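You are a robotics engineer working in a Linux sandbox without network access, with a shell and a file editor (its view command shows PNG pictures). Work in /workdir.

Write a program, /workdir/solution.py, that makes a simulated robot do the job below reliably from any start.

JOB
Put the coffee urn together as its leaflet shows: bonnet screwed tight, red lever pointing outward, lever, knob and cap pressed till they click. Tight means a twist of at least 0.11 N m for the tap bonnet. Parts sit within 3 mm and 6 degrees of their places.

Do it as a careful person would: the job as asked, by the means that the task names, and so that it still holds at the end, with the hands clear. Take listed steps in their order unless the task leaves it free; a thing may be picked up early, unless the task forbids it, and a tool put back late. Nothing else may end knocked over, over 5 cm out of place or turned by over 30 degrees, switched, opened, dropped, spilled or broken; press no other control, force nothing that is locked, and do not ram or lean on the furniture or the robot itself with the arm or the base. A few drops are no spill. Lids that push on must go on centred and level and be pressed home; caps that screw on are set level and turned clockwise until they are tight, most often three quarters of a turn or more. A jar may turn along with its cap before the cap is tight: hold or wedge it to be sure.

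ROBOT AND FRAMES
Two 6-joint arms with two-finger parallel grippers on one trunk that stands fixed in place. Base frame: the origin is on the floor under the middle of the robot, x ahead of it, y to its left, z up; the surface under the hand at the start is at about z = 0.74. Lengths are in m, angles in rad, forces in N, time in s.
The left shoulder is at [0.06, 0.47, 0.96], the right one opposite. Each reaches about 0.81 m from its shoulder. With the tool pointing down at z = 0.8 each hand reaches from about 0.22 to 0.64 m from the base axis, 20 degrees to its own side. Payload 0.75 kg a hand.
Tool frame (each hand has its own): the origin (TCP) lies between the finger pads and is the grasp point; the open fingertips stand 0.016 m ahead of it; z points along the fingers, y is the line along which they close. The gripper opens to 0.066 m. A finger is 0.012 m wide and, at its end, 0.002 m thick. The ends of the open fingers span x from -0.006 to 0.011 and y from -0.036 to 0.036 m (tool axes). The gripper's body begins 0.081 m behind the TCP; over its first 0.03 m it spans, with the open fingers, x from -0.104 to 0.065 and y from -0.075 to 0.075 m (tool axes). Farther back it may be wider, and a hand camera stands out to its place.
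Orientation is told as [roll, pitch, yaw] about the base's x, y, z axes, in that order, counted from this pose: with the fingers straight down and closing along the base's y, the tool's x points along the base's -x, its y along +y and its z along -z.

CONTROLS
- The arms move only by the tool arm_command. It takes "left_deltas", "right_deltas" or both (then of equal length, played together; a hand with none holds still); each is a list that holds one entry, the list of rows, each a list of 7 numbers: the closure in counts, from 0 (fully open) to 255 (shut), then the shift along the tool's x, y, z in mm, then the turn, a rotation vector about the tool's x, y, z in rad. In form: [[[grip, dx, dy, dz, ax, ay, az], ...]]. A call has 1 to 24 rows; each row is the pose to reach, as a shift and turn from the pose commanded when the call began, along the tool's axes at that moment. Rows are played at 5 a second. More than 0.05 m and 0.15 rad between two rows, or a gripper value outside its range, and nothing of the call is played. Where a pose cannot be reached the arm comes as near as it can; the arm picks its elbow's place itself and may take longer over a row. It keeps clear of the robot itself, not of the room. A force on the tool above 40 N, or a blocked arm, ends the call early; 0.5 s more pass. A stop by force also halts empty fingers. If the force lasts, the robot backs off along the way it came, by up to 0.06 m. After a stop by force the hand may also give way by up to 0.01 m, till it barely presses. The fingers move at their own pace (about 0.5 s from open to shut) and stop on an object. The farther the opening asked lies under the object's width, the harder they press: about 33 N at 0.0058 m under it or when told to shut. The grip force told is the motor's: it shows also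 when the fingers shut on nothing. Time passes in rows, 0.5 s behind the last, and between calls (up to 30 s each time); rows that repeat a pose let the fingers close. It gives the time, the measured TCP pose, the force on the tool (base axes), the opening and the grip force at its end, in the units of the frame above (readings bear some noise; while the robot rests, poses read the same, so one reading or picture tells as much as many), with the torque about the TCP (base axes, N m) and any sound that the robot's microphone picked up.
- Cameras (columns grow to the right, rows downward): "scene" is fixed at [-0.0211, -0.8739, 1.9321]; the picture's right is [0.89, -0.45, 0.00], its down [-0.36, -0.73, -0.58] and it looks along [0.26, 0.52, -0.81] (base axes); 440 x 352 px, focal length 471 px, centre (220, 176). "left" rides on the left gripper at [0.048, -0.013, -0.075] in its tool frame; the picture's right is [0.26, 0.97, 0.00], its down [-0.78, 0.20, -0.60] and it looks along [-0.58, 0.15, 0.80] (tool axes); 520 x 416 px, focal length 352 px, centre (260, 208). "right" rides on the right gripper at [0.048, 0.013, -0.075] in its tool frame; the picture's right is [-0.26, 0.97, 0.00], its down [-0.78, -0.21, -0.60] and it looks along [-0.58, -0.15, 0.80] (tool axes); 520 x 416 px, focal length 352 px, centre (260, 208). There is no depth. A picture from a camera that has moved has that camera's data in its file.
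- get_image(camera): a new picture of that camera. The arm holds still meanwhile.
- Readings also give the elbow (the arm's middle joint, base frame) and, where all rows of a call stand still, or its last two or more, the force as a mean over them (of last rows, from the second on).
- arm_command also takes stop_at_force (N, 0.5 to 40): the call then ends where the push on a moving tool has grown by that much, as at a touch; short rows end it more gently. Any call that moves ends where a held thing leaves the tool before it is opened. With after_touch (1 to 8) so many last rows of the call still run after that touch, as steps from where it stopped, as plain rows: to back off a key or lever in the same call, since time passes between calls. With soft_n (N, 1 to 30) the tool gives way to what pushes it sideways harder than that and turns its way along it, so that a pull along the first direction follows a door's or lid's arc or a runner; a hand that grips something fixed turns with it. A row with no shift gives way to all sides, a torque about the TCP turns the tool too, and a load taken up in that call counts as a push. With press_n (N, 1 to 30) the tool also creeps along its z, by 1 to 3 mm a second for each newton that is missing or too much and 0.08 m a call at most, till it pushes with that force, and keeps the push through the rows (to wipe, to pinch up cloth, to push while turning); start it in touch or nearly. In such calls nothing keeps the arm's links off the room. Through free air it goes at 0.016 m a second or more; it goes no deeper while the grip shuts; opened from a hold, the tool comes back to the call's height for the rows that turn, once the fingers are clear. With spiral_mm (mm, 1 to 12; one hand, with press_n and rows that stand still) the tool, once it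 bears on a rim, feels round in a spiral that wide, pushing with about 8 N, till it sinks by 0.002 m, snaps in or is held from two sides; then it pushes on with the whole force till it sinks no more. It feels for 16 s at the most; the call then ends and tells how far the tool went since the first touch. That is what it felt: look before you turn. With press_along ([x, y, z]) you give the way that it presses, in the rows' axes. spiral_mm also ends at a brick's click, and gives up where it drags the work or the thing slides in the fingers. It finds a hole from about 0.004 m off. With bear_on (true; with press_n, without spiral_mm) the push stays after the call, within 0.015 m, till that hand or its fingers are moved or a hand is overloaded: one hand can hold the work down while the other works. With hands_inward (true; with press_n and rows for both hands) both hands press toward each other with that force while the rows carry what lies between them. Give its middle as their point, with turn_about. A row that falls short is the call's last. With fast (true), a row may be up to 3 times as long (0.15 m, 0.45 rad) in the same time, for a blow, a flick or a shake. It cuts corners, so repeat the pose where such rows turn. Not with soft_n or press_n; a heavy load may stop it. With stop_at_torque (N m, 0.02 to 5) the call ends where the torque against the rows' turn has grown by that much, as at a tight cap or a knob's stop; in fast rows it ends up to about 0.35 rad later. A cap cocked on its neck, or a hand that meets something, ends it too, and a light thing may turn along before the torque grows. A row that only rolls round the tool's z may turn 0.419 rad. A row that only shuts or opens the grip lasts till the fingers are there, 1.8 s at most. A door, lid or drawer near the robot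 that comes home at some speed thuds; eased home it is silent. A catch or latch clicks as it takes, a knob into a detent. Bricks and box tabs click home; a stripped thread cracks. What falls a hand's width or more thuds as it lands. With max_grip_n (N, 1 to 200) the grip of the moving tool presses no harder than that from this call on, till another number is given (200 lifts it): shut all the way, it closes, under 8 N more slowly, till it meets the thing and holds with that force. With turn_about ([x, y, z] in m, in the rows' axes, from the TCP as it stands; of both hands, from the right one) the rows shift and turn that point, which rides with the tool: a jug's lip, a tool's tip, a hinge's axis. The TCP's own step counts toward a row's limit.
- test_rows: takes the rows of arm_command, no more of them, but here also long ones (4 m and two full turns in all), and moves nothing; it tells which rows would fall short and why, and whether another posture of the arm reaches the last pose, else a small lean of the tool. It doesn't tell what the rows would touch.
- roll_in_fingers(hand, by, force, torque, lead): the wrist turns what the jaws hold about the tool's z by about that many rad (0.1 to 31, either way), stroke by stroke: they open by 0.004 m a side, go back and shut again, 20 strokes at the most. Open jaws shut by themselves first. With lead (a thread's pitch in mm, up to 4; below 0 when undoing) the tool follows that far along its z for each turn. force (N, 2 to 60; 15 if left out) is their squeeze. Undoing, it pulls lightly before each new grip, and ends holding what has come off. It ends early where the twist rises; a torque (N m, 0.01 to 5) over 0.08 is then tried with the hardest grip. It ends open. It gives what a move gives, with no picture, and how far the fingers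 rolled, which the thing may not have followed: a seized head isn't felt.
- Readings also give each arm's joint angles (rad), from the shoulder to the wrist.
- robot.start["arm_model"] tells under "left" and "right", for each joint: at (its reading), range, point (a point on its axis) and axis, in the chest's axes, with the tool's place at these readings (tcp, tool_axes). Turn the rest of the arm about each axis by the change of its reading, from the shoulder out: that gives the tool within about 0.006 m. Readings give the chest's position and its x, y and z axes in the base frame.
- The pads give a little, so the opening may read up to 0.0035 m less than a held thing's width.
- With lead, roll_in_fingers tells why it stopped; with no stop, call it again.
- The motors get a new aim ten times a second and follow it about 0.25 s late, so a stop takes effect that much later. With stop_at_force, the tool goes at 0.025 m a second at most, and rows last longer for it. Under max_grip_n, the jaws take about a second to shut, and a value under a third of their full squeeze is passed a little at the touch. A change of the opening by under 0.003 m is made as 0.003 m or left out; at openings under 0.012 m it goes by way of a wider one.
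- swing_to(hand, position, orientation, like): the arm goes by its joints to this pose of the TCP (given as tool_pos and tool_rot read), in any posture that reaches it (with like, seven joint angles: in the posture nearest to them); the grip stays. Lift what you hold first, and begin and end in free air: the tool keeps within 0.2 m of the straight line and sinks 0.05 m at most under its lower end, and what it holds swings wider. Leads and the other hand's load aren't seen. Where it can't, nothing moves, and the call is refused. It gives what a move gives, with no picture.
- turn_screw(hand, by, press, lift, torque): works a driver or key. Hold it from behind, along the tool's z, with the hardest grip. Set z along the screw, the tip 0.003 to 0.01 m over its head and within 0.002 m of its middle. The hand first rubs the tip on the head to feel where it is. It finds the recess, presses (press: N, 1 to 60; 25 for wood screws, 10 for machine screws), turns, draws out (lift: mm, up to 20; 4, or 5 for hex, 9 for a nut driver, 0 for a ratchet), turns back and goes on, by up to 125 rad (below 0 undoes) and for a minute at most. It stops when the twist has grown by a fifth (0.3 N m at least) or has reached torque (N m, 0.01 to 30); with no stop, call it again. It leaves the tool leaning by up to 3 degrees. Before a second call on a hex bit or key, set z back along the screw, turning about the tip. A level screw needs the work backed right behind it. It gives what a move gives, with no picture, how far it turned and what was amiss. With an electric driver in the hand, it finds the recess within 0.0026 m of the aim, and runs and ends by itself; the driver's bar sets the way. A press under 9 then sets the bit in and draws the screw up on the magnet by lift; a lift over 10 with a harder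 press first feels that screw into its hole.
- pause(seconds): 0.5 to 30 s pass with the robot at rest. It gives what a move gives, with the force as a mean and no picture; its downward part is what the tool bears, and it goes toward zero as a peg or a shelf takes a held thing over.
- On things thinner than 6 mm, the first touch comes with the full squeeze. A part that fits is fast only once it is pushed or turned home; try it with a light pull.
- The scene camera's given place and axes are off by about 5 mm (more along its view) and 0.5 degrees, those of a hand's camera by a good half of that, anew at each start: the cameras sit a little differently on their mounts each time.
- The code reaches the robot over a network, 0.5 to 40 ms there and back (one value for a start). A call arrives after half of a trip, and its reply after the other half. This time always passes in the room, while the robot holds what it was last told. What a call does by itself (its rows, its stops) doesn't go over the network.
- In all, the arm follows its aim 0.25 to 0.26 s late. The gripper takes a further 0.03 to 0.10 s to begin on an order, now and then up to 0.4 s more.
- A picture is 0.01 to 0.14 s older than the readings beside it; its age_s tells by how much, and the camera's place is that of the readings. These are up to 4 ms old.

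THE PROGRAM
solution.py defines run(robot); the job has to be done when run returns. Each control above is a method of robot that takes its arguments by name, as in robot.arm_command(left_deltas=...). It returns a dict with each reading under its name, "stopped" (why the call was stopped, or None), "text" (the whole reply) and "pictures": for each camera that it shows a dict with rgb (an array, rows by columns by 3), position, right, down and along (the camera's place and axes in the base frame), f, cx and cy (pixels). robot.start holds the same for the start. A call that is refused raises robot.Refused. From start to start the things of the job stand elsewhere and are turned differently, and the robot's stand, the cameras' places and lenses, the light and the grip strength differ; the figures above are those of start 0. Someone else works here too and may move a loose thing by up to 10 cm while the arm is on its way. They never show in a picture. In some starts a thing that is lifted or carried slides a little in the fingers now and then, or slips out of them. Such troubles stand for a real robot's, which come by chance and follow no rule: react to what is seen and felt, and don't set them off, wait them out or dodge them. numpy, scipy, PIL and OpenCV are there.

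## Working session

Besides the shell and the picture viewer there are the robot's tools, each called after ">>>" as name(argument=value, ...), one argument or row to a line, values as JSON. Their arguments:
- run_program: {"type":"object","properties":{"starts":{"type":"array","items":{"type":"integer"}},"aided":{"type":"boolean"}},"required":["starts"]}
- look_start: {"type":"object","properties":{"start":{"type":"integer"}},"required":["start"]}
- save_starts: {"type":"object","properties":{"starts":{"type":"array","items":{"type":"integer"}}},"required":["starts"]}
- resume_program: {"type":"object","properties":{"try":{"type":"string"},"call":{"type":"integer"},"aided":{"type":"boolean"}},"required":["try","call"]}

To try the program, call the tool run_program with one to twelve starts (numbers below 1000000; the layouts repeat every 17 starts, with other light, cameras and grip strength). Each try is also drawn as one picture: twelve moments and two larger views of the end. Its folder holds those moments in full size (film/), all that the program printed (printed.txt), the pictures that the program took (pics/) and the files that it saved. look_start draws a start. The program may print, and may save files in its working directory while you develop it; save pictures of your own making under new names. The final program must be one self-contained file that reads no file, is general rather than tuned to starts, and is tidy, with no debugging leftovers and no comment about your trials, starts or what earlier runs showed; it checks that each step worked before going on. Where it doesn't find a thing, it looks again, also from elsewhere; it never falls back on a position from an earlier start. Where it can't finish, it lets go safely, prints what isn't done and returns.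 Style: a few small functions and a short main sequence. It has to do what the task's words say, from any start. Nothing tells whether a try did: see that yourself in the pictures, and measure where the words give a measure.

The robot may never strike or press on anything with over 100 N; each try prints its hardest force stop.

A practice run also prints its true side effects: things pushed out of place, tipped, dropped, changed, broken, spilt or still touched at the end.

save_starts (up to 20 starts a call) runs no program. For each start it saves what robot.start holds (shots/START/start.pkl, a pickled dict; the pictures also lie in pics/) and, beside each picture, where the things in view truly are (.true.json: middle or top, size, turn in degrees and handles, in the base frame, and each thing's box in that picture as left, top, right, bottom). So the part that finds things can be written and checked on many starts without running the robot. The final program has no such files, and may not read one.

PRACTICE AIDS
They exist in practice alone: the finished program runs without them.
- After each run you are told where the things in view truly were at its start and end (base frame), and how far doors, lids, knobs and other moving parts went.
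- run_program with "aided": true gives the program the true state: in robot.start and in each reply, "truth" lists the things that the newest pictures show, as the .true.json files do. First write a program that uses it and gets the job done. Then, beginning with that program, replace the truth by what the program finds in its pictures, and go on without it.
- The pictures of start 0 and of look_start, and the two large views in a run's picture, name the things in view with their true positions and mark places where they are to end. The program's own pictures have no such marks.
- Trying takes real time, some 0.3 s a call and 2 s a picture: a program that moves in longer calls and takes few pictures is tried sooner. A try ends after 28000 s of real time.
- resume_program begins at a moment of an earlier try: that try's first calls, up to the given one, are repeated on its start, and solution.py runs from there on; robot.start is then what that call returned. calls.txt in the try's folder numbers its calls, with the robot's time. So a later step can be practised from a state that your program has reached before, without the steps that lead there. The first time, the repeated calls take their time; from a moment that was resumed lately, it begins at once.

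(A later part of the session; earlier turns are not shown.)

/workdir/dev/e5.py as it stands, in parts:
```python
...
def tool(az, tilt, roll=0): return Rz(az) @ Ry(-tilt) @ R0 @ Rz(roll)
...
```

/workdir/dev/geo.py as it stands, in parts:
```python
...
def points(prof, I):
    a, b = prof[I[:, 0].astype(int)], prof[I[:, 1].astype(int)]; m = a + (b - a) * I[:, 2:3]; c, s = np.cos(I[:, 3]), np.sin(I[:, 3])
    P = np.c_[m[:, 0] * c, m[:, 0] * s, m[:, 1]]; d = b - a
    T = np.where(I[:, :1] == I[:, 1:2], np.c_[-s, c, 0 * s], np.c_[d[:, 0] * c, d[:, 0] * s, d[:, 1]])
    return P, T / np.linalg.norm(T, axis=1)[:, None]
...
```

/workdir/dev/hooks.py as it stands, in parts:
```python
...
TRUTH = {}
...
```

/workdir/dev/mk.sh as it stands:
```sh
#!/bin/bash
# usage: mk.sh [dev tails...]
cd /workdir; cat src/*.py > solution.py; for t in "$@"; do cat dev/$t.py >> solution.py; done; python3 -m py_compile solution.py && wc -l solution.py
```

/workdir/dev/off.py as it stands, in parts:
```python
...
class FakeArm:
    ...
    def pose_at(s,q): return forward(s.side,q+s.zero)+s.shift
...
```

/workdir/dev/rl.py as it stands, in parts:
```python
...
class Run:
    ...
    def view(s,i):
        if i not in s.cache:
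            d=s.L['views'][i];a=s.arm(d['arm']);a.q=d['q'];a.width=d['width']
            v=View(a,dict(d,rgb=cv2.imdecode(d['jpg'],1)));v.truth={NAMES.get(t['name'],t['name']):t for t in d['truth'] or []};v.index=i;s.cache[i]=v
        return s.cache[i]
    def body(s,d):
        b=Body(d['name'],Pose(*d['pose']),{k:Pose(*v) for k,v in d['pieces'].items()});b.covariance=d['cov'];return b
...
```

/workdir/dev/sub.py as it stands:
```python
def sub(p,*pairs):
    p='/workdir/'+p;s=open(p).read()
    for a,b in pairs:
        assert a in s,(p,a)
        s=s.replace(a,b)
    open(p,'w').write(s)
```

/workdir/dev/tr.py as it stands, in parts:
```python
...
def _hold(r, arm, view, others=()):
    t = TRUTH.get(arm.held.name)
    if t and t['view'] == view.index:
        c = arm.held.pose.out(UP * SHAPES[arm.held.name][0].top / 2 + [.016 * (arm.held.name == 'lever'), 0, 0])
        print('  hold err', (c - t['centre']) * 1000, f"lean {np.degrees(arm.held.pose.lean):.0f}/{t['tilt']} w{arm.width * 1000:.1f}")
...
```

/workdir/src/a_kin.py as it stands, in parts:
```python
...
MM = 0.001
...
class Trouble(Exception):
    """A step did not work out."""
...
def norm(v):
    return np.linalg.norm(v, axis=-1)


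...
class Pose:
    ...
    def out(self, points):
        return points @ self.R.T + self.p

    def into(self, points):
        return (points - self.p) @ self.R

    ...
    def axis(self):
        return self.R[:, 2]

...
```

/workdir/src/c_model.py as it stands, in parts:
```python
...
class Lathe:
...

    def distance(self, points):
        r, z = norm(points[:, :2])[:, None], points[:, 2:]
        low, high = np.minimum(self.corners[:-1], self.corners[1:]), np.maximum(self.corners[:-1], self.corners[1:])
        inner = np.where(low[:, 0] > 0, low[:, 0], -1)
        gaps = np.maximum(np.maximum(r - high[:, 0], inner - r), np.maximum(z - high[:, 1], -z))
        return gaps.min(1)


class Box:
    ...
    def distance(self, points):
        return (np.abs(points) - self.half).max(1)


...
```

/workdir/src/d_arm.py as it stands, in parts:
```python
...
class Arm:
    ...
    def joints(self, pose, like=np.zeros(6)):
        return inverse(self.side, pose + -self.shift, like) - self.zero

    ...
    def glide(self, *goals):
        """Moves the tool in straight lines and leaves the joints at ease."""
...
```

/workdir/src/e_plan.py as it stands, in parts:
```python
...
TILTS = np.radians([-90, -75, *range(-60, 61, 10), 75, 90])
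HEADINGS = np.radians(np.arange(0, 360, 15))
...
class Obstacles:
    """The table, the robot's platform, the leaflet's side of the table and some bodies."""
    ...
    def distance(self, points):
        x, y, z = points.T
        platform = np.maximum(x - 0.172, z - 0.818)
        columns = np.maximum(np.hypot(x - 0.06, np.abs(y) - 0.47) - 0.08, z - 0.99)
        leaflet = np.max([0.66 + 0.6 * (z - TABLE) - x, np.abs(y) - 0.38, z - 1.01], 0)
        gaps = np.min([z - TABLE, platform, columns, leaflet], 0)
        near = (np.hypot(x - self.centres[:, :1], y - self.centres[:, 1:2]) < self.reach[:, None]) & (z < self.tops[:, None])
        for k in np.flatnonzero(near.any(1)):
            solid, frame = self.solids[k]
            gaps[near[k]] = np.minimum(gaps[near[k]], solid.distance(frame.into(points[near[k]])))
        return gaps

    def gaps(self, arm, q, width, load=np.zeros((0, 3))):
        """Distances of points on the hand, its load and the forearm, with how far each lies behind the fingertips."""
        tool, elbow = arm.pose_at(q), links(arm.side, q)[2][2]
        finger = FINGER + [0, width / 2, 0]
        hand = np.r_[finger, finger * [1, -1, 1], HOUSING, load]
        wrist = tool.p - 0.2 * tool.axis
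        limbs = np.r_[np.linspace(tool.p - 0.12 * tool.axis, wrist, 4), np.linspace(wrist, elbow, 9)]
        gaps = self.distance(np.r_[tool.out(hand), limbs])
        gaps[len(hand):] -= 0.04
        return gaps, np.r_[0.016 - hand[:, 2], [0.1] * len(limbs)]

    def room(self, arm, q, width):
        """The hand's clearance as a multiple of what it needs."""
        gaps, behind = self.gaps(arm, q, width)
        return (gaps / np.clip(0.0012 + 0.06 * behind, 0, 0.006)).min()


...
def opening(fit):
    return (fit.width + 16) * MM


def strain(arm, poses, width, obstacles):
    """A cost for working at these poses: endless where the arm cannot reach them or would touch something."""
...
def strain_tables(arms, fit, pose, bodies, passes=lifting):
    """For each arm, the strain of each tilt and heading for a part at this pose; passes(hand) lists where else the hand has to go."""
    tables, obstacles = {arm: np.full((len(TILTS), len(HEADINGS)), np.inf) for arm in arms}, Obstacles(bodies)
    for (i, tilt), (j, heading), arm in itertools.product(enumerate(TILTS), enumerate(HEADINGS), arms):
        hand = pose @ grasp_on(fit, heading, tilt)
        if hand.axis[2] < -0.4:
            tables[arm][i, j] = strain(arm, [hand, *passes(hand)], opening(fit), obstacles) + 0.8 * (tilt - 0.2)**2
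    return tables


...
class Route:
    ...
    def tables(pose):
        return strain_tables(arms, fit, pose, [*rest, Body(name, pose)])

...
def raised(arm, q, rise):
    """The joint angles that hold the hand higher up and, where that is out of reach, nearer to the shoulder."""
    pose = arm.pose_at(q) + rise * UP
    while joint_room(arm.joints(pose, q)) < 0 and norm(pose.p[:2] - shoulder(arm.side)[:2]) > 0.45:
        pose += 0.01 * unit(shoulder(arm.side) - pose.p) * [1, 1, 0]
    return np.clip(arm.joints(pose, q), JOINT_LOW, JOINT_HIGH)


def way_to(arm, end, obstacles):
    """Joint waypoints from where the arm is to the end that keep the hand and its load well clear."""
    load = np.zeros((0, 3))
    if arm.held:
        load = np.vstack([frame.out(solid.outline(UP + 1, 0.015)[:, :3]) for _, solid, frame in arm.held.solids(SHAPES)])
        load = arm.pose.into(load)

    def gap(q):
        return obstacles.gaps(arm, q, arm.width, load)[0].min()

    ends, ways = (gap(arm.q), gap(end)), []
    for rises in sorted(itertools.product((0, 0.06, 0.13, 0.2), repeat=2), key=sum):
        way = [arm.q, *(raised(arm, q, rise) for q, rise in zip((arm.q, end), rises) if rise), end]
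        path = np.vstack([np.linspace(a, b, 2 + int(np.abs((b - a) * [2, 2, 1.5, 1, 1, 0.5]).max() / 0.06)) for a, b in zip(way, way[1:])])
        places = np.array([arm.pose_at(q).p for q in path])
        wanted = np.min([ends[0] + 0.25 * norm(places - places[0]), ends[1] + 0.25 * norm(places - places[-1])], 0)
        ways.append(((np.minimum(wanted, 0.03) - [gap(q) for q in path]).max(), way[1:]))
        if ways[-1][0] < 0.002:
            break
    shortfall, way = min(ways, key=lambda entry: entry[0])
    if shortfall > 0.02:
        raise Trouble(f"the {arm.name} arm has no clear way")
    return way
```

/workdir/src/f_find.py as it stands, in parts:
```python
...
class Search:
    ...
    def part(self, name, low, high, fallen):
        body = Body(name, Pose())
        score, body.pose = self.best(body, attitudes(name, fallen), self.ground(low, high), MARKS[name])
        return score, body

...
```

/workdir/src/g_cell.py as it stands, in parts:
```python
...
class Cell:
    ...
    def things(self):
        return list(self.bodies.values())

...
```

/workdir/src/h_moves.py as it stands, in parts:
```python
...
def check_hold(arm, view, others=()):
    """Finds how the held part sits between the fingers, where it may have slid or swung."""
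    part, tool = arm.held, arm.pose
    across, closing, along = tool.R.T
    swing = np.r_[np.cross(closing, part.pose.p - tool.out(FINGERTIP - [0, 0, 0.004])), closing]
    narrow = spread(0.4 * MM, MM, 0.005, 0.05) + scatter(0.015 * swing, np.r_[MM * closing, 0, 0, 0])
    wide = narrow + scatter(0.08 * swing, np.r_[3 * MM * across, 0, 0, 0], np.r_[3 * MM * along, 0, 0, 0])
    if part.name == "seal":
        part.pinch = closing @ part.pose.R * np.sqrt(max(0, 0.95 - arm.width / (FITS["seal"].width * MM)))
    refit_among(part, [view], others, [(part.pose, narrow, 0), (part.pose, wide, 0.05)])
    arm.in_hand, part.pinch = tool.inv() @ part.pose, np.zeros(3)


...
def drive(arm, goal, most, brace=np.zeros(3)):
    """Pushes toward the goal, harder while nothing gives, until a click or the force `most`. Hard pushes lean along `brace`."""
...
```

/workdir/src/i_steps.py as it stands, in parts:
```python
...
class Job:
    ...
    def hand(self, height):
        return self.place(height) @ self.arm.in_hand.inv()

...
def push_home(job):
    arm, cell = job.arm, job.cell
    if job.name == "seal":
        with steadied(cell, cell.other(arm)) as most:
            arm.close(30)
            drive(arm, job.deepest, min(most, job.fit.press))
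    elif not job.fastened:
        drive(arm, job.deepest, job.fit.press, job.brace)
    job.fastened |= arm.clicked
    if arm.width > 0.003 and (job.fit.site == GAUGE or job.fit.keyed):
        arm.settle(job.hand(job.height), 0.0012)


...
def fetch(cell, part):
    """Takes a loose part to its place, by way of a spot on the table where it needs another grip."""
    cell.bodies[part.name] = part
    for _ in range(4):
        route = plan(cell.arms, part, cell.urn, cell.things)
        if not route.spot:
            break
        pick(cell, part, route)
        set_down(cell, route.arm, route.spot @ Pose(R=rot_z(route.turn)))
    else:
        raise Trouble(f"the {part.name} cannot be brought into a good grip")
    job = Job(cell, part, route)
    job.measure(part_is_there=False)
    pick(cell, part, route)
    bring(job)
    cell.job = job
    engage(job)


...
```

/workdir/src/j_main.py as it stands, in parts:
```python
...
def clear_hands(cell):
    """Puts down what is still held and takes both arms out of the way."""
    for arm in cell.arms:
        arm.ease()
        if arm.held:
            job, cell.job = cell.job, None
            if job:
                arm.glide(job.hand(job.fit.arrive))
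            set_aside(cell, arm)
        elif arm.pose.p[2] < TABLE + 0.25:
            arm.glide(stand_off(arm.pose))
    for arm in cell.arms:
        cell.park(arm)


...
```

```bash
cd /workdir/dev && cat > /tmp/p1.py <<'EOF'
from sub import sub
sub('src/c_model.py',
('''    def distance(self, points):
        r, z = norm(points[:, :2])[:, None], points[:, 2:]
        low, high = np.minimum(self.corners[:-1], self.corners[1:]), np.maximum(self.corners[:-1], self.corners[1:])
        inner = np.where(low[:, 0] > 0, low[:, 0], -1)
''','''    def distance(self, points, slim):
        """Its hollows count as free only for the points marked as slim."""
        r, z = norm(points[:, :2])[:, None], points[:, 2:]
        low, high = np.minimum(self.corners[:-1], self.corners[1:]), np.maximum(self.corners[:-1], self.corners[1:])
        inner = np.where(slim[:, None] & (low[:, 0] > 0), low[:, 0], -1)
'''),
('''    def distance(self, points):
        return (np.abs(points) - self.half).max(1)
''','''    def distance(self, points, slim):
        return (np.abs(points) - self.half).max(1)
'''))
sub('src/e_plan.py',
('''    def distance(self, points):
        x, y, z = points.T
''','''    def distance(self, points, slim_count=0):
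        """So many of the first points may reach into hollow things."""
        (x, y, z), slim = points.T, np.arange(len(points)) < slim_count
'''),
('''solid.distance(frame.into(points[near[k]])))''','''solid.distance(frame.into(points[near[k]]), slim[near[k]]))'''),
('''    def gaps(self, arm, q, width, load=np.zeros((0, 3))):''','''    def gaps(self, arm, q, width, load=np.zeros((0, 3)), reaching_in=False):'''),
('''        gaps = self.distance(np.r_[tool.out(hand), limbs])''','''        gaps = self.distance(np.r_[tool.out(hand), limbs], 2 * len(finger) * reaching_in)'''),
('''        gaps, behind = self.gaps(arm, q, width)''','''        gaps, behind = self.gaps(arm, q, width, reaching_in=True)'''),
('''    tables, obstacles = {arm: np.full((len(TILTS), len(HEADINGS)), np.inf) for arm in arms}, Obstacles(bodies)
''','''    tables = {arm: np.full((len(TILTS), len(HEADINGS)), np.inf) for arm in arms}
    obstacles, others = Obstacles(bodies), Obstacles([body for body in bodies if body.pose is not pose])
'''),
('''        if hand.axis[2] < -0.4:
            tables[arm][i, j] = strain(arm, [hand, *passes(hand)], opening(fit), obstacles) + 0.8 * (tilt - 0.2)**2
''','''        cost = strain(arm, [hand, *passes(hand)], opening(fit), obstacles) if hand.axis[2] < -0.4 else np.inf
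        if cost < np.inf:
            closing = min(others.room(arm, arm.joints(hand), (fit.width + play) * MM) for play in (0, 8))
            tables[arm][i, j] = cost + 0.8 * (tilt - 0.2)**2 + (1 / closing**3 if closing > 1 else np.inf)
'''),
('''        wanted = np.min([ends[0] + 0.25 * norm(places - places[0]), ends[1] + 0.25 * norm(places - places[-1])], 0)
        ways.append(((np.minimum(wanted, 0.03) - [gap(q) for q in path]).max(), way[1:]))
        if ways[-1][0] < 0.002:
            break
    shortfall, way = min(ways, key=lambda entry: entry[0])
    if shortfall > 0.02:
        raise Trouble(f"the {arm.name} arm has no clear way")
    return way
''','''        gaps, away = np.array([gap(q) for q in path]), norm(places - places[[0, -1], None])
        if (gaps > np.minimum((ends - 0.004 + 0.04 * away).min(0), 0.01)).all():
            ways.append(((np.minimum((ends + 0.25 * away).min(0), 0.03) - gaps).max(), way[1:]))
            if ways[-1][0] < 0.002:
                break
    if not ways:
        raise Trouble(f"the {arm.name} arm has no clear way")
    return min(ways, key=lambda entry: entry[0])[1]
'''),
('''    ends, ways = (gap(arm.q), gap(end)), []''','''    ends, ways = np.array([[gap(arm.q)], [gap(end)]]), []'''))
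sub('src/h_moves.py',
('''    part, tool = arm.held, arm.pose
    across''','''    part, tool = arm.held, arm.pose
    if part.name == "spring":  # its coils give no clear outline between the fingers
        return
    across'''))
sub('src/i_steps.py',
('''    cell.bodies[part.name] = part
    for _ in range(4):
        route = plan''','''    cell.bodies[part.name], cell.job = part, None
    for _ in range(4):
        route = plan'''),
('''    elif not job.fastened:
        drive(''','''    elif not job.fastened and job.name != "spring":
        drive('''))
sub('src/j_main.py',
('''            if job:
                arm.glide(job.hand(job.fit.arrive))
            set_aside''','''            arm.glide(job.hand(job.fit.arrive) if job else arm.pose_at(raised(arm, arm.q, 0.03)))
            set_aside'''))
sub('dev/tr.py', ('''    t = TRUTH.get(arm.held.name)
    if t and t['view'] == view.index:''','''    t = TRUTH.get(arm.held.name)
    if t and t['view'] == view.index:'''))
EOF
python3 /tmp/p1.py 2>&1 || PYTHONPATH=. python3 /tmp/p1.py; grep -n "distance(" ../src/*.py; cat mock.py | head -80
```

```text
Traceback (most recent call last):
  File "/tmp/p1.py", line 1, in <module>
    from sub import sub
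ModuleNotFoundError: No module named 'sub'
../src/c_model.py:44:    def distance(self, points, slim):
../src/c_model.py:71:    def distance(self, points, slim):
../src/e_plan.py:69:    def distance(self, points, slim_count=0):
../src/e_plan.py:79:            gaps[near[k]] = np.minimum(gaps[near[k]], solid.distance(frame.into(points[near[k]]), slim[near[k]]))
../src/e_plan.py:89:        gaps = self.distance(np.r_[tool.out(hand), limbs], 2 * len(finger) * reaching_in)
../src/e_plan.py:171:        if all(norm(spot - other) > 0.07 for other in spots) and obstacles.distance(spot + ring).min() > 0.002:
from off import *
load('abcdefghij')
def found(s):
    cell=Cell.__new__(Cell);cell.pieces={p:Pose() for p in("pot","handles","tap","gauge")}
    cell.bodies={n:Body(n,Pose(*v),cell.pieces if n=='urn' else None) for n,v in pickle.load(open(f'/tmp/found{s}.pkl','rb')).items()}
    return cell,0,0
class V: pass
class M(Arm):
    def __init__(s,name):
        s.name=name;s.side=1 if name=='left' else -1;s.zero=np.zeros(6);s.shift=np.zeros(3);s.held=s.in_hand=None;s.trim=np.zeros(6);s.clicked=s.steadying=False;s.grip=0;s.width=.066
        s.q=s.aim=s.joints(station(s,*PARKED));s.reply={'stopped':None,name+'_wrist_torque':[0,0,0]};s.n=0
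    def order(s,q,travel=0,wrench=np.zeros(6)): return q if not wrench.any() else s.joints(s.pose_at(q)+-0.0002*UP,q)
    def go(s,q):
        if joint_room(q)<-.1: OUT.append(f'JR{joint_room(q):.2f}@{sys._getframe(3).f_code.co_name}')
        if np.abs(q-s.q).max()>.5 and sys._getframe(1).f_code.co_name=='play': OUT.append(f'JUMP@{sys._getframe(3).f_code.co_name}')
        s.q=s.aim=q
        if s.held: s.held.pose=s.pose@s.in_hand
    def play(s,aims,**k):
        s.n+=1
        for a in aims: s.go(a)
        if s.grip<255: s.width=.066*(1-s.grip/255)
        g=Obstacles([b for b in CELL.things if b is not s.held and b.name!=NOW[0]]).gaps(s,s.q,s.width)[0].min()
        if g<0 and sys._getframe(2).f_code.co_name not in ('steadied','lower','push','drive') and sys._getframe(1).f_code.co_name!='push': OUT.append(f'HIT{g*1e3:.0f}@{sys._getframe(2).f_code.co_name}')
    def swing(s,q): s.n+=1;s.go(q)
    def close(s,f): s.grip=255;s.width=FITS[NOW[0]].width*MM
    def look(s): LOOKS[0]+=1;return V()
def refit(*a): return .5
def match(*a): return .5
_stroke=stroke
def stroke(job,h,a,b,p): return _stroke(job,h,a,b,p)*0+.3*(len(job.twists)>5)
def follow(job,h): return h-1
_tamp=tamp
def tamp(job): _tamp(job);job.fastened=True
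def lower(arm,goal): arm.glide(goal+.004*UP)
def drive(arm,goal,most,brace=0): push(arm,goal,-most*UP);arm.ease()
_way=way_to
def way_to(arm,goal,o):
    w=_way(arm,goal,o);WAYS.append(len(w));return w
_plan=plan
def plan(*a):
    r=_plan(*a);OUT.append(f"{NOW[0][:3]}:{r.arm.name[0]}{np.degrees(np.arctan2(-r.grasp.R[2,0],-r.grasp.R[2,2])):.0f}"+'*'*bool(r.spot)+(f'({r.cost:.1f})' if r.cost>3 else ''));return r
_ft=fingertips_on
def fingertips_on(cell,arm,p):
    h=_ft(cell,arm,p);OUT.append(f"[{arm.name[0]}{180-np.degrees(h.lean):.0f} e{arm.joints(h)[2]:.1f}]" if h else '[none]');return h
for s in map(int,sys.argv[1:]):
    CELL,_,_=found(s);CELL.job=None;CELL.arms=[M('right'),M('left')];OUT=[];NOW=[0];LOOKS=[0];WAYS=[];t0=time.time()
    for n in FITS:
        NOW[0]=n
        try: fit_part(CELL,n)
        except Trouble as e:
            OUT.append(f'!!{e}');CELL.job=None;CELL.bodies.pop(n);CELL.pieces[n]=FITS[n].at(FITS[n].seat)
            for a in CELL.arms: a.held=None;a.q=a.joints(station(a,*PARKED))
    clear_hands(CELL)
    print(s%17,' '.join(o for i,o in enumerate(OUT) if o!=OUT[i-1]),LOOKS,[a.n for a in CELL.arms],f'{time.time()-t0:.0f}s',flush=True)
```

```bash
cd /workdir/dev && ls /tmp/found*.pkl | wc -l; (python3 mock.py 17 18 19 20 21 22 23 24 25 > /tmp/m1.txt 2>&1 &) ; timeout 560 python3 mock.py 26 27 28 29 30 31 32 33 > /tmp/m2.txt 2>&1; sleep 20; cat /tmp/m1.txt /tmp/m2.txt
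```

```text
17
0 plu:r10 spr:r20 bon:r20 lev:r-0* lev:r10 [r17 e1.4] sea:r20 [l26 e1.2] tub:r10 cap:r-0 [r17 e1.4] [l26 e1.2] pum:r30 HIT-12@release bas:r20 HIT-27@release spr:l40 HIT-10@release lid:l40 kno:l40 [l52 e1.1] [126] [272, 102] 29s
1 plu:r10 spr:r10 bon:r20 lev:r10 [r17 e1.2] sea:r30 [l34 e1.2] tub:r10 cap:r10 [r17 e1.1] [l34 e1.2] pum:r40 HIT-12@release bas:r30 HIT-28@release spr:l50 HIT-11@release lid:l50 kno:l50 [l52 e0.7] [123] [253, 99] 22s
2 plu:r-50*(7.4) plu:r10 spr:r10 bon:r20 lev:r-0 [r17 e1.4] sea:r20 [l26 e1.6] tub:r-0 cap:r10 [r9 e1.4] [l26 e1.6] pum:r30 HIT-12@release bas:r20 HIT-27@release spr:l20 HIT-9@release lid:l20 kno:l20 [l34 e1.2] [125] [271, 99] 32s
3 plu:r10 spr:r10 bon:r20 lev:r20* lev:r-0 [r9 e1.5] sea:r30 [l34 e0.9] tub:r10 cap:r10 [r17 e1.1] [l34 e0.9] pum:r30 HIT-12@release bas:r20 HIT-27@release spr:l50 HIT-11@release lid:l50 kno:l50 [l52 e0.6] [127] [268, 99] 26s
4 plu:r20 spr:r20 bon:r30 lev:r20 [r26 e1.1] sea:r30 [l26 e1.5] tub:r20 cap:r20 [r26 e1.1] [l26 e1.5] pum:r50 HIT-0@settle HIT-13@release bas:r40 HIT-28@release spr:l30 HIT-10@release lid:l30 kno:l30 [l34 e1.0] [123] [249, 99] 19s
5 plu:r20 spr:r20 bon:r30 lev:r40 [r26 e1.1] sea:r30 [l26 e1.3] tub:r20 cap:r20 [r26 e1.0] [l26 e1.3] pum:r50 HIT-0@settle HIT-13@release bas:r10*(3.5) bas:l40 HIT-28@release spr:l40 HIT-10@release lid:l40 kno:l-40 [l43 e1.0] [126] [246, 122] 28s
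6 plu:r10 spr:r20 bon:r20 lev:r-0 [r9 e1.3] sea:r20 [l34 e1.2] tub:r-0 cap:r-20 [r9 e1.2] [l34 e1.2] pum:r30 HIT-12@release bas:r20 HIT-27@release spr:r40 HIT-10@release lid:l50 kno:l50 [l52 e0.7] [123] [269, 78] 21s
7 plu:r10 spr:r20 bon:r20 lev:r10 [r17 e1.1] sea:r40 [l26 e1.2] tub:r10 cap:r20 [r26 e1.2] [l26 e1.2] pum:r40 HIT-12@release bas:r40 HIT-28@release spr:l40 HIT-10@release lid:l40 kno:l40 [l52 e1.0] [123] [249, 100] 21s
8 plu:r30 spr:r50*(7.9) spr:l10 bon:r40 lev:r-0* lev:l10 [l9 e1.3] sea:r-75*(10.0) sea:r50*(3.5) sea:r20 [l26 e1.4] tub:r10 cap:r10 [r26 e1.3] [l26 e1.4] pum:r50 HIT-0@settle HIT-13@release bas:r40 HIT-28@release spr:l30 HIT-10@release lid:l30 kno:l30 [l34 e1.0] [140] [264, 156] 75s
9 plu:r20 spr:r20 bon:r30 lev:r10*(3.3) lev:l10 [l17 e1.3] sea:r20 [l26 e1.3] tub:r10 cap:r10 [r17 e1.2] [l26 e1.3] pum:r40 HIT-12@release bas:r40 HIT-28@release spr:l40 HIT-10@release lid:l40 kno:l40 [l43 e1.0] [128] [238, 137] 27s
10 plu:r10 spr:r10 bon:r20 lev:r-10* lev:l-0 [l17 e1.4] sea:r20 [l26 e1.5] tub:r10 cap:r10 [r17 e1.1] [l26 e1.5] pum:r40 HIT-12@release bas:r30 HIT-28@release spr:l30 HIT-10@release lid:l30 kno:l30 [l34 e1.0] [128] [230, 139] 29s
11 plu:r30 spr:r20 bon:r40 lev:r10* lev:l10 [l9 e1.3] sea:r20 [l26 e1.5] tub:r10 cap:r10 [r17 e1.1] [l26 e1.5] pum:r50 HIT-0@settle HIT-13@release bas:r40 HIT-28@release spr:l30 HIT-10@release lid:l30 kno:l30 [l34 e1.0] [128] [245, 135] 28s
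12 plu:r40 spr:r40 bon:r20* bon:l20 lev:r-0* lev:l-0 [l9 e1.4] sea:r30 [l26 e1.6] tub:r40 cap:r10*(3.5) cap:r40 [r43 e0.9] [l26 e1.6] pum:r20* pum:l30 HIT-12@release bas:r10* bas:l20 HIT-27@release spr:l20 HIT-9@release lid:l20 kno:l20 [l34 e1.1] [143] [188, 241] 50s
13 plu:r30 spr:r10* spr:l20 bon:r40 lev:r-0* lev:l10 [l17 e1.3] sea:r30 [l26 e1.4] tub:r30 cap:r30 [r43 e1.1] [l26 e1.4] pum:r20* pum:l40 HIT-12@release bas:r10* bas:l30 HIT-28@release spr:l30 HIT-10@release lid:l30 kno:l40 [l43 e1.1] [140] [218, 204] 46s
14 plu:r10 spr:r10* spr:r10 bon:r20 lev:r-0* lev:r10 [r17 e1.2] sea:r20 [l26 e1.1] tub:r10 cap:r-10 [r17 e1.3] [l26 e1.1] pum:r40 HIT-12@release bas:r30 HIT-28@release spr:l40 HIT-10@release lid:l40 kno:l50 [l52 e1.0] [130] [285, 103] 34s
15 plu:r30 spr:r30 bon:r40 lev:r40 [r34 e1.1] sea:r50*(3.3) sea:r30 [l26 e1.1] tub:r20 cap:r20 [r26 e1.1] [l26 e1.1] pum:r50 HIT-0@settle HIT-13@release bas:r40(3.4) HIT-28@release spr:l40 HIT-10@release lid:l40 kno:l50 [l52 e1.0] [127] [268, 101] 42s
16 plu:r10 spr:r10 bon:r20 lev:r-0 [r17 e1.3] sea:r30 [l34 e1.2] tub:r10 cap:r10 [r17 e1.1] [l34 e1.2] pum:r40 HIT-12@release bas:r30 HIT-28@release spr:l50 HIT-11@release lid:l50 kno:l50 [l52 e0.8] [123] [249, 97] 20s
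```

```bash
cd /workdir/dev && sed -i 's/gaps(s,s.q,s.width)\[0\]/gaps(s,s.q,s.width,reaching_in=True)[0]/' mock.py && ./mk.sh hooks tr
```

```text
1819 solution.py
```

>>> run_program(
  starts=[51,52,59,49],
  aided=true,
)

```text
start 51: the program ran to its end; ended at 1736 s after 1321 calls; force stops 0; side effects: none; picture: runs/020_start51/film.png
truly, at the start (base frame, m): coffee urn middle [0.494, -0.076, 0.827], turned -97.0 degrees; pump tube middle [0.371, -0.421, 0.817], turned 15.0 degrees; grounds basket middle [0.5, -0.32, 0.768], turned -90.0 degrees; water spreader middle [0.286, 0.265, 0.762], turned 107.0 degrees; urn lid middle [0.483, 0.267, 0.763], turned -113.0 degrees; tap plunger middle [0.406, -0.269, 0.777], turned -123.0 degrees; tap spring middle [0.521, -0.402, 0.752], turned -83.0 degrees; gauge seal middle [0.27, -0.444, 0.757], turned 33.0 degrees; gauge tube middle [0.455, -0.45, 0.805], turned -90.0 degrees; sight knob middle [0.336, 0.423, 0.754], turned -78.0 degrees; tap bonnet middle [0.301, -0.55, 0.757], turned -53.0 degrees; tap lever middle [0.274, -0.238, 0.754], turned 176.0 degrees; gauge cap middle [0.286, -0.401, 0.752], turned 6.0 degrees; parts tray middle [0.42, 0.265, 0.746], turned -90.0 degrees; parts tray middle [0.42, -0.365, 0.755], turned -90.0 degrees
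truly, at the end (base frame, m): coffee urn middle [0.492, -0.078, 0.827], turned -96.0 degrees; water spreader middle [0.522, -0.055, 0.905], turned -24.0 degrees; urn lid middle [0.506, -0.035, 0.934], turned 174.0 degrees; gauge seal middle [0.51, -0.179, 0.8], turned 13.0 degrees; gauge tube middle [0.51, -0.179, 0.847], turned -36.0 degrees; sight knob middle [0.336, 0.423, 0.754], turned -78.0 degrees; tap bonnet middle [0.39, -0.042, 0.821], turned -130.0 degrees; tap lever middle [0.373, -0.041, 0.849], turned -94.0 degrees; gauge cap middle [0.51, -0.179, 0.904], turned 33.0 degrees; parts tray middle [0.419, -0.365, 0.755], turned -90.0 degrees; coffee urn leaflet middle [0.821, -0.055, 0.873], turned -73.0 degrees; parts tray middle [0.42, 0.265, 0.746], turned -90.0 degrees
lid: the lid does not go in | lid: the lid does not go in | lid: the lid does not go in | lid: the left arm has no clear way | lid: the left arm has no clear way | lid: the left arm has no clear way | the left arm has no clear way | Not done: lid, knob. | END t1713/1736 01:32:54

start 52: the program ran to its end; ended at 1162 s after 871 calls; force stops 0; side effects: none; picture: runs/020_start52/film.png
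truly, at the start (base frame, m): coffee urn middle [0.543, -0.079, 0.827], turned -94.0 degrees; pump tube middle [0.47, -0.542, 0.813], turned 136.0 degrees; grounds basket middle [0.515, -0.353, 0.768], turned 70.0 degrees; water spreader middle [0.342, 0.244, 0.761], turned -86.0 degrees; urn lid middle [0.491, 0.321, 0.763], turned -86.0 degrees; tap plunger middle [0.248, -0.323, 0.773], turned -163.0 degrees; tap spring middle [0.323, -0.48, 0.752], turned 121.0 degrees; gauge seal middle [0.292, -0.335, 0.757], turned 41.0 degrees; gauge tube middle [0.455, -0.45, 0.805], turned -90.0 degrees; sight knob middle [0.331, 0.404, 0.758], turned -12.0 degrees; tap bonnet middle [0.35, -0.403, 0.761], turned -54.0 degrees; tap lever middle [0.284, -0.243, 0.754], turned -157.0 degrees; gauge cap middle [0.349, -0.314, 0.752], turned -73.0 degrees; parts tray middle [0.43, 0.302, 0.746], turned -86.0 degrees; parts tray middle [0.42, -0.365, 0.755], turned -90.0 degrees
truly, at the end (base frame, m): coffee urn middle [0.541, -0.081, 0.827], turned -93.0 degrees; pump tube middle [0.569, -0.055, 0.851], turned -99.0 degrees; water spreader middle [0.568, -0.055, 0.905], turned -79.0 degrees; urn lid middle [0.413, 0.133, 0.761], turned 89.0 degrees; gauge seal middle [0.562, -0.18, 0.8], turned -163.0 degrees; gauge tube middle [0.562, -0.18, 0.847], turned 4.0 degrees; sight knob middle [0.331, 0.405, 0.758], turned -12.0 degrees; tap bonnet middle [0.437, -0.049, 0.821], turned 32.0 degrees; tap lever middle [0.421, -0.047, 0.849], turned -95.0 degrees; gauge cap middle [0.562, -0.181, 0.905], turned 19.0 degrees; parts tray middle [0.42, -0.365, 0.755], turned -90.0 degrees; coffee urn leaflet middle [0.86, -0.089, 0.873], turned -99.0 degrees; parts tray middle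 [0.43, 0.303, 0.746], turned -86.0 degrees
lid: the lid does not go in | lid: the left arm has no clear way | lid: the left arm has no clear way | lid: the left arm has no clear way | lid: the left arm has no clear way | lid: the left arm has no clear way | the left arm has no clear way | Not done: lid, knob. | END t1141/1162 01:19:30

start 59: the program ran to its end; ended at 2118 s after 1438 calls; force stops 0; side effects: none; picture: runs/020_start59/film.png
truly, at the start (base frame, m): coffee urn middle [0.502, 0.02, 0.827], turned -108.0 degrees; pump tube middle [0.558, -0.5, 0.813], turned -57.0 degrees; grounds basket middle [0.5, -0.27, 0.768], turned -90.0 degrees; water spreader middle [0.39, 0.286, 0.761], turned -72.0 degrees; urn lid middle [0.515, 0.397, 0.763], turned -72.0 degrees; tap plunger middle [0.312, -0.197, 0.777], turned -152.0 degrees; tap spring middle [0.451, -0.438, 0.752], turned -63.0 degrees; gauge seal middle [0.614, -0.397, 0.749], turned 106.0 degrees; gauge tube middle [0.455, -0.4, 0.805], turned -90.0 degrees; sight knob middle [0.36, 0.389, 0.758], turned -173.0 degrees; tap bonnet middle [0.304, -0.354, 0.761], turned 70.0 degrees; tap lever middle [0.311, -0.237, 0.754], turned -90.0 degrees; gauge cap middle [0.383, -0.285, 0.752], turned -165.0 degrees; parts tray middle [0.42, -0.315, 0.755], turned -90.0 degrees; parts tray middle [0.461, 0.364, 0.746], turned -72.0 degrees
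truly, at the end (base frame, m): coffee urn middle [0.479, 0.026, 0.827], turned -112.0 degrees; water spreader middle [0.514, 0.038, 0.905], turned 16.0 degrees; urn lid middle [0.513, 0.041, 0.927], turned -23.0 degrees; gauge seal middle [0.467, -0.075, 0.8], turned 67.0 degrees; gauge tube middle [0.467, -0.075, 0.847], turned -52.0 degrees; sight knob middle [0.513, 0.041, 0.952], turned -97.0 degrees; tap bonnet middle [0.392, 0.089, 0.821], turned -24.0 degrees; tap lever middle [0.376, 0.096, 0.849], turned -112.0 degrees; gauge cap middle [0.467, -0.075, 0.904], turned -55.0 degrees; parts tray middle [0.419, -0.316, 0.755], turned -90.0 degrees; parts tray middle [0.461, 0.364, 0.746], turned -72.0 degrees
bonnet: the bonnet slipped out of the fingers | bonnet: the bonnet slipped out of the fingers | bonnet: the bonnet slipped out of the fingers | bonnet: the bonnet slipped out of the fingers | bonnet: the bonnet slipped out of the fingers | pump: the pump does not go in | pump: there is no way to take the pump | The urn is assembled. | END t2115/2118 01:35:52

start 49: the program ran to its end; ended at 1674 s after 1229 calls; force stops 2, the hardest at 41 N; side effects: none; picture: runs/020_start49/film.png
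truly, at the start (base frame, m): coffee urn middle [0.55, -0.011, 0.827], turned -104.0 degrees; pump tube middle [0.376, -0.341, 0.817], turned 72.0 degrees; grounds basket middle [0.55, -0.27, 0.768], turned -90.0 degrees; water spreader middle [0.394, 0.332, 0.762], turned 56.0 degrees; urn lid middle [0.576, 0.348, 0.763], turned -93.0 degrees; tap plunger middle [0.353, -0.214, 0.777], turned -97.0 degrees; gauge seal middle [0.425, -0.479, 0.749], turned 9.0 degrees; gauge tube middle [0.505, -0.4, 0.805], turned -90.0 degrees; sight knob middle [0.422, 0.453, 0.758], turned -126.0 degrees; tap bonnet middle [0.341, -0.415, 0.761], turned 114.0 degrees; tap lever middle [0.314, -0.181, 0.754], turned 4.0 degrees; gauge cap middle [0.492, -0.357, 0.752], turned 52.0 degrees; parts tray middle [0.513, 0.337, 0.746], turned -93.0 degrees; parts tray middle [0.47, -0.315, 0.755], turned -90.0 degrees
truly, at the end (base frame, m): coffee urn middle [0.546, -0.017, 0.827], turned -99.0 degrees; pump tube middle [0.576, 0.004, 0.851], turned -10.0 degrees; grounds basket middle [0.577, 0.004, 0.872], turned -142.0 degrees; water spreader middle [0.577, 0.004, 0.905], turned -72.0 degrees; urn lid middle [0.343, 0.058, 0.759], turned 133.0 degrees; gauge seal middle [0.557, -0.118, 0.8], turned 73.0 degrees; gauge tube middle [0.557, -0.118, 0.847], turned 0.0 degrees; sight knob middle [0.422, 0.453, 0.758], turned -126.0 degrees; tap bonnet middle [0.446, 0.024, 0.821], turned 94.0 degrees; tap lever middle [0.429, 0.025, 0.849], turned -94.0 degrees; gauge cap middle [0.557, -0.118, 0.904], turned -6.0 degrees; parts tray middle [0.469, -0.315, 0.755], turned -90.0 degrees; parts tray middle [0.513, 0.337, 0.746], turned -93.0 degrees
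from after the stop); the commanded pose is now the measured one | lid: the left arm was stopped: stopped (left hand): the force on the tool passed its limit at 40 N (the readings are from after the stop); the commanded pose is now the measured one | lid: the left arm has no clear way | lid: the left arm has no clear way | lid: the lid was not found | Not done: lid, knob. | END t1673/1674 01:29:05
```

```bash
cd /workdir/runs; ls | tail -5; for s in 51 52; do echo "--- $s"; grep -v "  fit" 020_start$s/trace.txt | sed -n '/== lid/,$p' | cut -c1-170 | head -60; done
```

```text
019_start46
020_start49
020_start51
020_start52
020_start59
--- 51
== lid t1031/1096 01:14:51
 route left c1.7 tilt 50 None
  expect urn v142 0.53
  expect lid v143 0.69
  expect lid v144 0.44
 grip w39.4 g23.8
  hold err [-0.3  2.9  5.7] lean 1/1 w39.4
  hold err [0.1 2.2 5.3] lean 1/0 w39.4
 lowered l left [-0.7 -0.7 12.7] F [ 1.5 -2.4  1.1]
  hold err [-0.3  2.7  4.3] lean 0/3 w39.4
 lowered l left [-1.1 -0.4 12.3] F [-0.6  0.0 -0.9]
 lowered l left [-2.0 -2.6 10.5] F [ 1.9 -4.0  2.1]
 lowered l left [ 0.2 -0.9 11.9] F [ 2.4 -2.6 -1.0]
 lowered l left [ 0.1 -0.0 11.7] F [ 3.6 -3.6  1.0]
 lowered l left [ 0.8  0.4 15.2] F [-4.0  7.1 -1.3]
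 lowered l left [-0.5 -0.8 12.5] F [ 2.5 -3.4  0.6]
 lowered l left [ 0.4 -0.8 12.5] F [-0.2  1.4 -1.0]
lid: the lid does not go in
  hold err [-2.0  0.5  3.2] lean 1/2 w39.4
 lowered l left [ 1.8 -0.8 15.7] F [ 1.6 -1.6  2.4]
STOCK t1268/1284 01:19:47 missing [] []
== lid t1268/1284 01:19:47
 route left c1.2 tilt 40 None
  expect urn v166 0.55
  expect lid v167 0.66
  expect lid v168 0.21
 grip w39.1 g23.8
  hold err [2.4 1.3 3.4] lean 1/1 w39.1
  hold err [2.4 1.7 3.4] lean 1/0 w39.1
 lowered l left [ 0.9 -0.9  9.1] F [  8.3 -11.1   1.5]
 engaged h171.7 lat [ 1.3 -1.2]
  push l 2 left [ 0.7 -0.8  9.2] F [ 1.6 -2.3  2.0] w39.1
  push l 5 left [ 0.8 -1.1  9.3] F [ 7.6 -7.7  8.2] w39.1
  expect urn v173 0.52
  expect lid v173 0.60
 INSPECT lid True 1.62 d[ 1.1 -4.4  1.8] lean 0.3 yaw -0 fast False TRUE v173 d[0.6 0.1 1.3] tilt 0 yaw -96 urn [522.0 -55.0] -96.0 0
 AGAIN
 grip w39.1 g24.3
  hold err [1.9 1.6 3.6] lean 1/0 w39.1
 lowered l left [-0.1 -0.1 16.2] F [-7.0  9.4 -3.3]
  hold err [1.2 1.7 3.1] lean 1/3 w38.8
 lowered l left [-0.8 -0.3 13.6] F [ 0.5  0.3 -1.5]
 lowered l left [ 0.4 -0.7 11.7] F [ 5.2 -5.0  3.6]
 lowered l left [ 0.8  1.6 12.1] F [ 2.7 -1.7  0.0]
 lowered l left [-0.7  2.3 12.1] F [-1.6  0.5  2.1]
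 lowered l left [-0.8  0.5 11.9] F [-0.3  0.6 -1.3]
 lowered l left [-0.3 -0.4 11.5] F [-2.8  4.0 -1.1]
 lowered l left [-0.4 -0.9 10.0] F [ 4.0 -5.0  6.0]
lid: the lid does not go in
  hold err [1.5 1.3 1.5] lean 2/4 w38.4
 lowered l left [ 1.8 -0.5 13.1] F [-0.3  0.9  3.5]
STOCK t1510/1526 01:26:36 missing [] []
== lid t1510/1526 01:26:36
 route left c1.2 tilt 40 None
  expect urn v193 0.57
  expect lid v194 0.69
  expect lid v195 0.48
 grip w38.8 g24.2
  hold err [2.3 1.2 4.2] lean 1/0 w38.8
  hold err [2.3 1.3 3.6] lean 0/1 w38.8
--- 52
== lid t872/927 01:11:35
 route left c1.7 tilt 50 None
  expect urn v134 0.57
  expect lid v135 0.63
  expect lid v136 0.58
 grip w39.3 g31.9
  hold err [-3.3  0.5  2.6] lean 2/1 w39.3
  hold err [-3.3 -0.3  2.5] lean 0/0 w39.3
 lowered l left [-0.4 -0.1 15.1] F [-5.7  5.3 -3.4]
  hold err [-2.4  1.4  2.1] lean 0/2 w39.3
 lowered l left [ 0.1 -0.8 11.3] F [-1.0  0.0 -0.7]
 lowered l left [-0.6 -0.3  9.3] F [ 2.2 -2.5 -1.0]
 engaged h171.8 lat [-0.7 -0.5]
  push l 2 left [-0.5 -0.1  9.1] F [ 3.5 -3.7 11.2] w39.3
  push l 5 left [-1.4  0.6  5.7] F [ 3.9 -4.6 11.1] w39.3
  push l 3 left [-0.7  0.1  5.7] F [ 2.1 -3.1 10.1] w39.3
  push l 5 left [-0.4 -0.1  5.6] F [ 0.3 -0.7 10.0] w39.3
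  expect urn v142 0.55
  expect lid v142 0.67
 INSPECT lid True 1.79 d[-0.2 -4.7  2.6] lean 0.6 yaw 0 fast False TRUE v142 d[-0.7 -0.5  1.3] tilt 0 yaw -45 urn [569.0 -56.0] -93.0 0
 AGAIN
 grip w39.3 g32.1
  hold err [-3.4  0.4  2.7] lean 0/0 w39.3
 lowered l left [-0.9 -0.0 16.0] F [-7.9  7.8 -2.7]
  hold err [-3.4  0.6  2.7] lean 1/1 w39.3
 lowered l left [-0.4  0.2 17.3] F [ 2.1 -2.0 -0.4]
 lowered l left [-0.1  0.1 15.1] F [ 0.7 -1.4 -0.6]
 lowered l left [ 0.4  1.1 18.7] F [-0.8  1.5  0.1]
 lowered l left [-0.5  0.1 18.5] F [0.7 0.1 2.6]
 lowered l left [-1.5 -1.3 18.3] F [ 4.0 -4.6  2.9]
 lowered l left [-0.4 -0.7 17.8] F [ 4.4 -6.0  6.1]
 lowered l left [ 0.1  0.3 16.3] F [ 1.0 -2.6  0.7]
lid: the lid does not go in
lid: the left arm has no clear way
lid: the left arm has no clear way
lid: the left arm has no clear way
lid: the left arm has no clear way
lid: the left arm has no clear way
the left arm has no clear way
 lowered l left [  1.8   0.6 179.3] F [ 1.6 -1.7  3.3]
Not done: lid, knob.
END t1141/1162 01:19:30
```

```bash
cd /workdir/runs; grep -n "fit" 020_start51/trace.txt | sed -n '/v14[1-9]/p;/v17[0-3]/p' | cut -c1-150 | head -50; cat ../dev/rl.py
```

```text
577:  fit313 v142 scout pot+handles q0.53 d [-0.4  0.7 -0.0 -0.0  0.0 -0.3]
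579:  fit314 v142 scout pot q0.67 d [ 1.8  0.5 -1.5 -0.0 -0.0  0.0]
580:  fit315 v143 locate* lid q0.69 d [-2.9 -1.8 -0.2  0.3  0.6 -0.0]
581:  fit316 v143 locate* lid q0.70 d [-3.0 -1.7 -0.2  0.3  0.6 -0.0]
583:  fit317 v144 locate* lid q0.48 d [ 0.8 -0.8  0.1  0.2  0.4 -0.0]
584:  fit318 v144 locate* lid q0.48 d [ 0.7 -0.8  0.1  0.2  0.4 -0.0]
587:  fit319 v145 watch* pot+handles q0.53 d [-0.7  2.1 -0.3 -0.1 -0.3  0.8]
588:  fit320 v145 watch* pot+handles q0.53 d [-0.7  2.2 -0.3 -0.0 -0.3  0.9]
589:  fit321 v146 check_hold* lid q0.49 d [ 0.1  0.5  1.4 -0.0 -0.0  0.0]
590:  fit322 v146 check_hold* lid q0.56 d [-2.2  1.5  2.0 -0.0 -0.0  0.0]
592:  fit323 v147 check_hold* lid q0.55 d [-0.0  0.1  0.0  0.0  0.0 -0.0]
593:  fit324 v147 check_hold* lid q0.55 d [-0.2  0.1  0.0  0.0  0.0 -0.0]
596:  fit325 v148 check_hold* lid q0.50 d [ 0.2 -0.3 -0.6 -0.3 -0.4  0.0]
597:  fit326 v148 check_hold* lid q0.51 d [ 1.8 -1.0 -0.9 -0.4 -0.6  0.0]
607:  fit327 v149 check_hold* lid q0.56 d [ 0.0 -0.1  0.5  0.1 -0.1 -0.1]
608:  fit328 v149 check_hold* lid q0.56 d [ 0.6 -0.2  0.6 -0.1 -0.5 -0.0]
628:  fit343 v170 check_hold* lid q0.54 d [-0.2  0.2  2.5  0.4  0.7  0.5]
629:  fit344 v170 check_hold* lid q0.52 d [-1.1  1.0  3.4  0.4  0.8  0.8]
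631:  fit345 v171 check_hold* lid q0.58 d [-0.6  0.5  0.3  0.6  0.7  0.2]
632:  fit346 v171 check_hold* lid q0.59 d [-1.1  1.3  0.2  1.5  1.3  0.2]
638:  fit347 v173 scout pot+handles q0.52 d [ 2.8 -5.4 -2.4  0.0  0.0  0.3]
640:  fit348 v173 scout pot q0.00 d [0.0 0.0 0.0 0.0 0.0 0.0]
641:  fit349 v173 find_on_urn* lid q0.51 d [ 0.6  1.8 -0.2 -0.9  0.1  0.0]
642:  fit350 v173 find_on_urn* lid q0.60 d [-0.7  4.5 -1.2 -0.2 -0.2 -0.0]
from off import *
load('defg')
class Run:
    def __init__(s,name):
        s.dir=sorted(glob.glob(f'/workdir/runs/{name}*'))[-1];s.L=pickle.load(open(s.dir+'/log.pkl','rb'));s.cache={}
    def arm(s,n):
        a=Arm.__new__(Arm);c=s.L['cal'][n];a.name=n;a.side=1 if n=='left' else -1;a.zero=c['zero'];a.shift=c['shift'];a.mount=Pose(*c['mount']);a.table_colour=c['table_colour'];a.held=None;return a
    def view(s,i):
        if i not in s.cache:
            d=s.L['views'][i];a=s.arm(d['arm']);a.q=d['q'];a.width=d['width']
            v=View(a,dict(d,rgb=cv2.imdecode(d['jpg'],1)));v.truth={NAMES.get(t['name'],t['name']):t for t in d['truth'] or []};v.index=i;s.cache[i]=v
        return s.cache[i]
    def body(s,d):
        b=Body(d['name'],Pose(*d['pose']),{k:Pose(*v) for k,v in d['pieces'].items()});b.covariance=d['cov'];return b
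    def fit(s,i):
        f=s.L['fits'][i];return s.view(f['view']),s.body(f['before']),s.body(f['after']),[s.body(o) for o in f['others']],f
    def show(s,i,size=390,which='after',full=False):
        v,b0,b1,o,f=s.fit(i);b=b1 if which=='after' else b0
        if full or 'urn' in b.pieces: im=cv2.resize(overlay(v,[b],o),(size,size*4//5),interpolation=cv2.INTER_AREA)
        else:
            P=b.edges(v,o)[0];P=P if len(P) else b.pose.p[None];c=(P.max(0)+P.min(0))/2;im=overlay(v,[b],o,c,max(.018,.6*norm(P.max(0)-P.min(0))),size)
        return im,f"{i} {f['tag'][-8:]} {list(b.pieces)[-1]} {f['quality']:.2f}"
    def raw(s,i,size=390): return cv2.resize(gam(s.view(i).rgb)[::-1,::-1],(size,size*4//5),interpolation=cv2.INTER_AREA),f'v{i}'
if __name__=='__main__':
    r=Run(sys.argv[1]);A=sys.argv[2:];size=520 if len(A)<=3 else 390 if len(A)<=8 else 310
    o=[r.raw(int(a[1:]),size) if a[0]=='v' else r.show(int(a[1:]),size,full=True) if a[0]=='F' else r.show(int(a[1:]),size,'before') if a[0]=='b' else r.show(int(a),size) for a in A]
    sheet([x[0] for x in o],'/workdir/view/a.png',min(len(A),1560//size),[x[1] for x in o])
```

```bash
cd /workdir/dev; python3 rl.py 020_start51 F314 F323 F347 F350 F317 F345
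```

```text
(no output)
```

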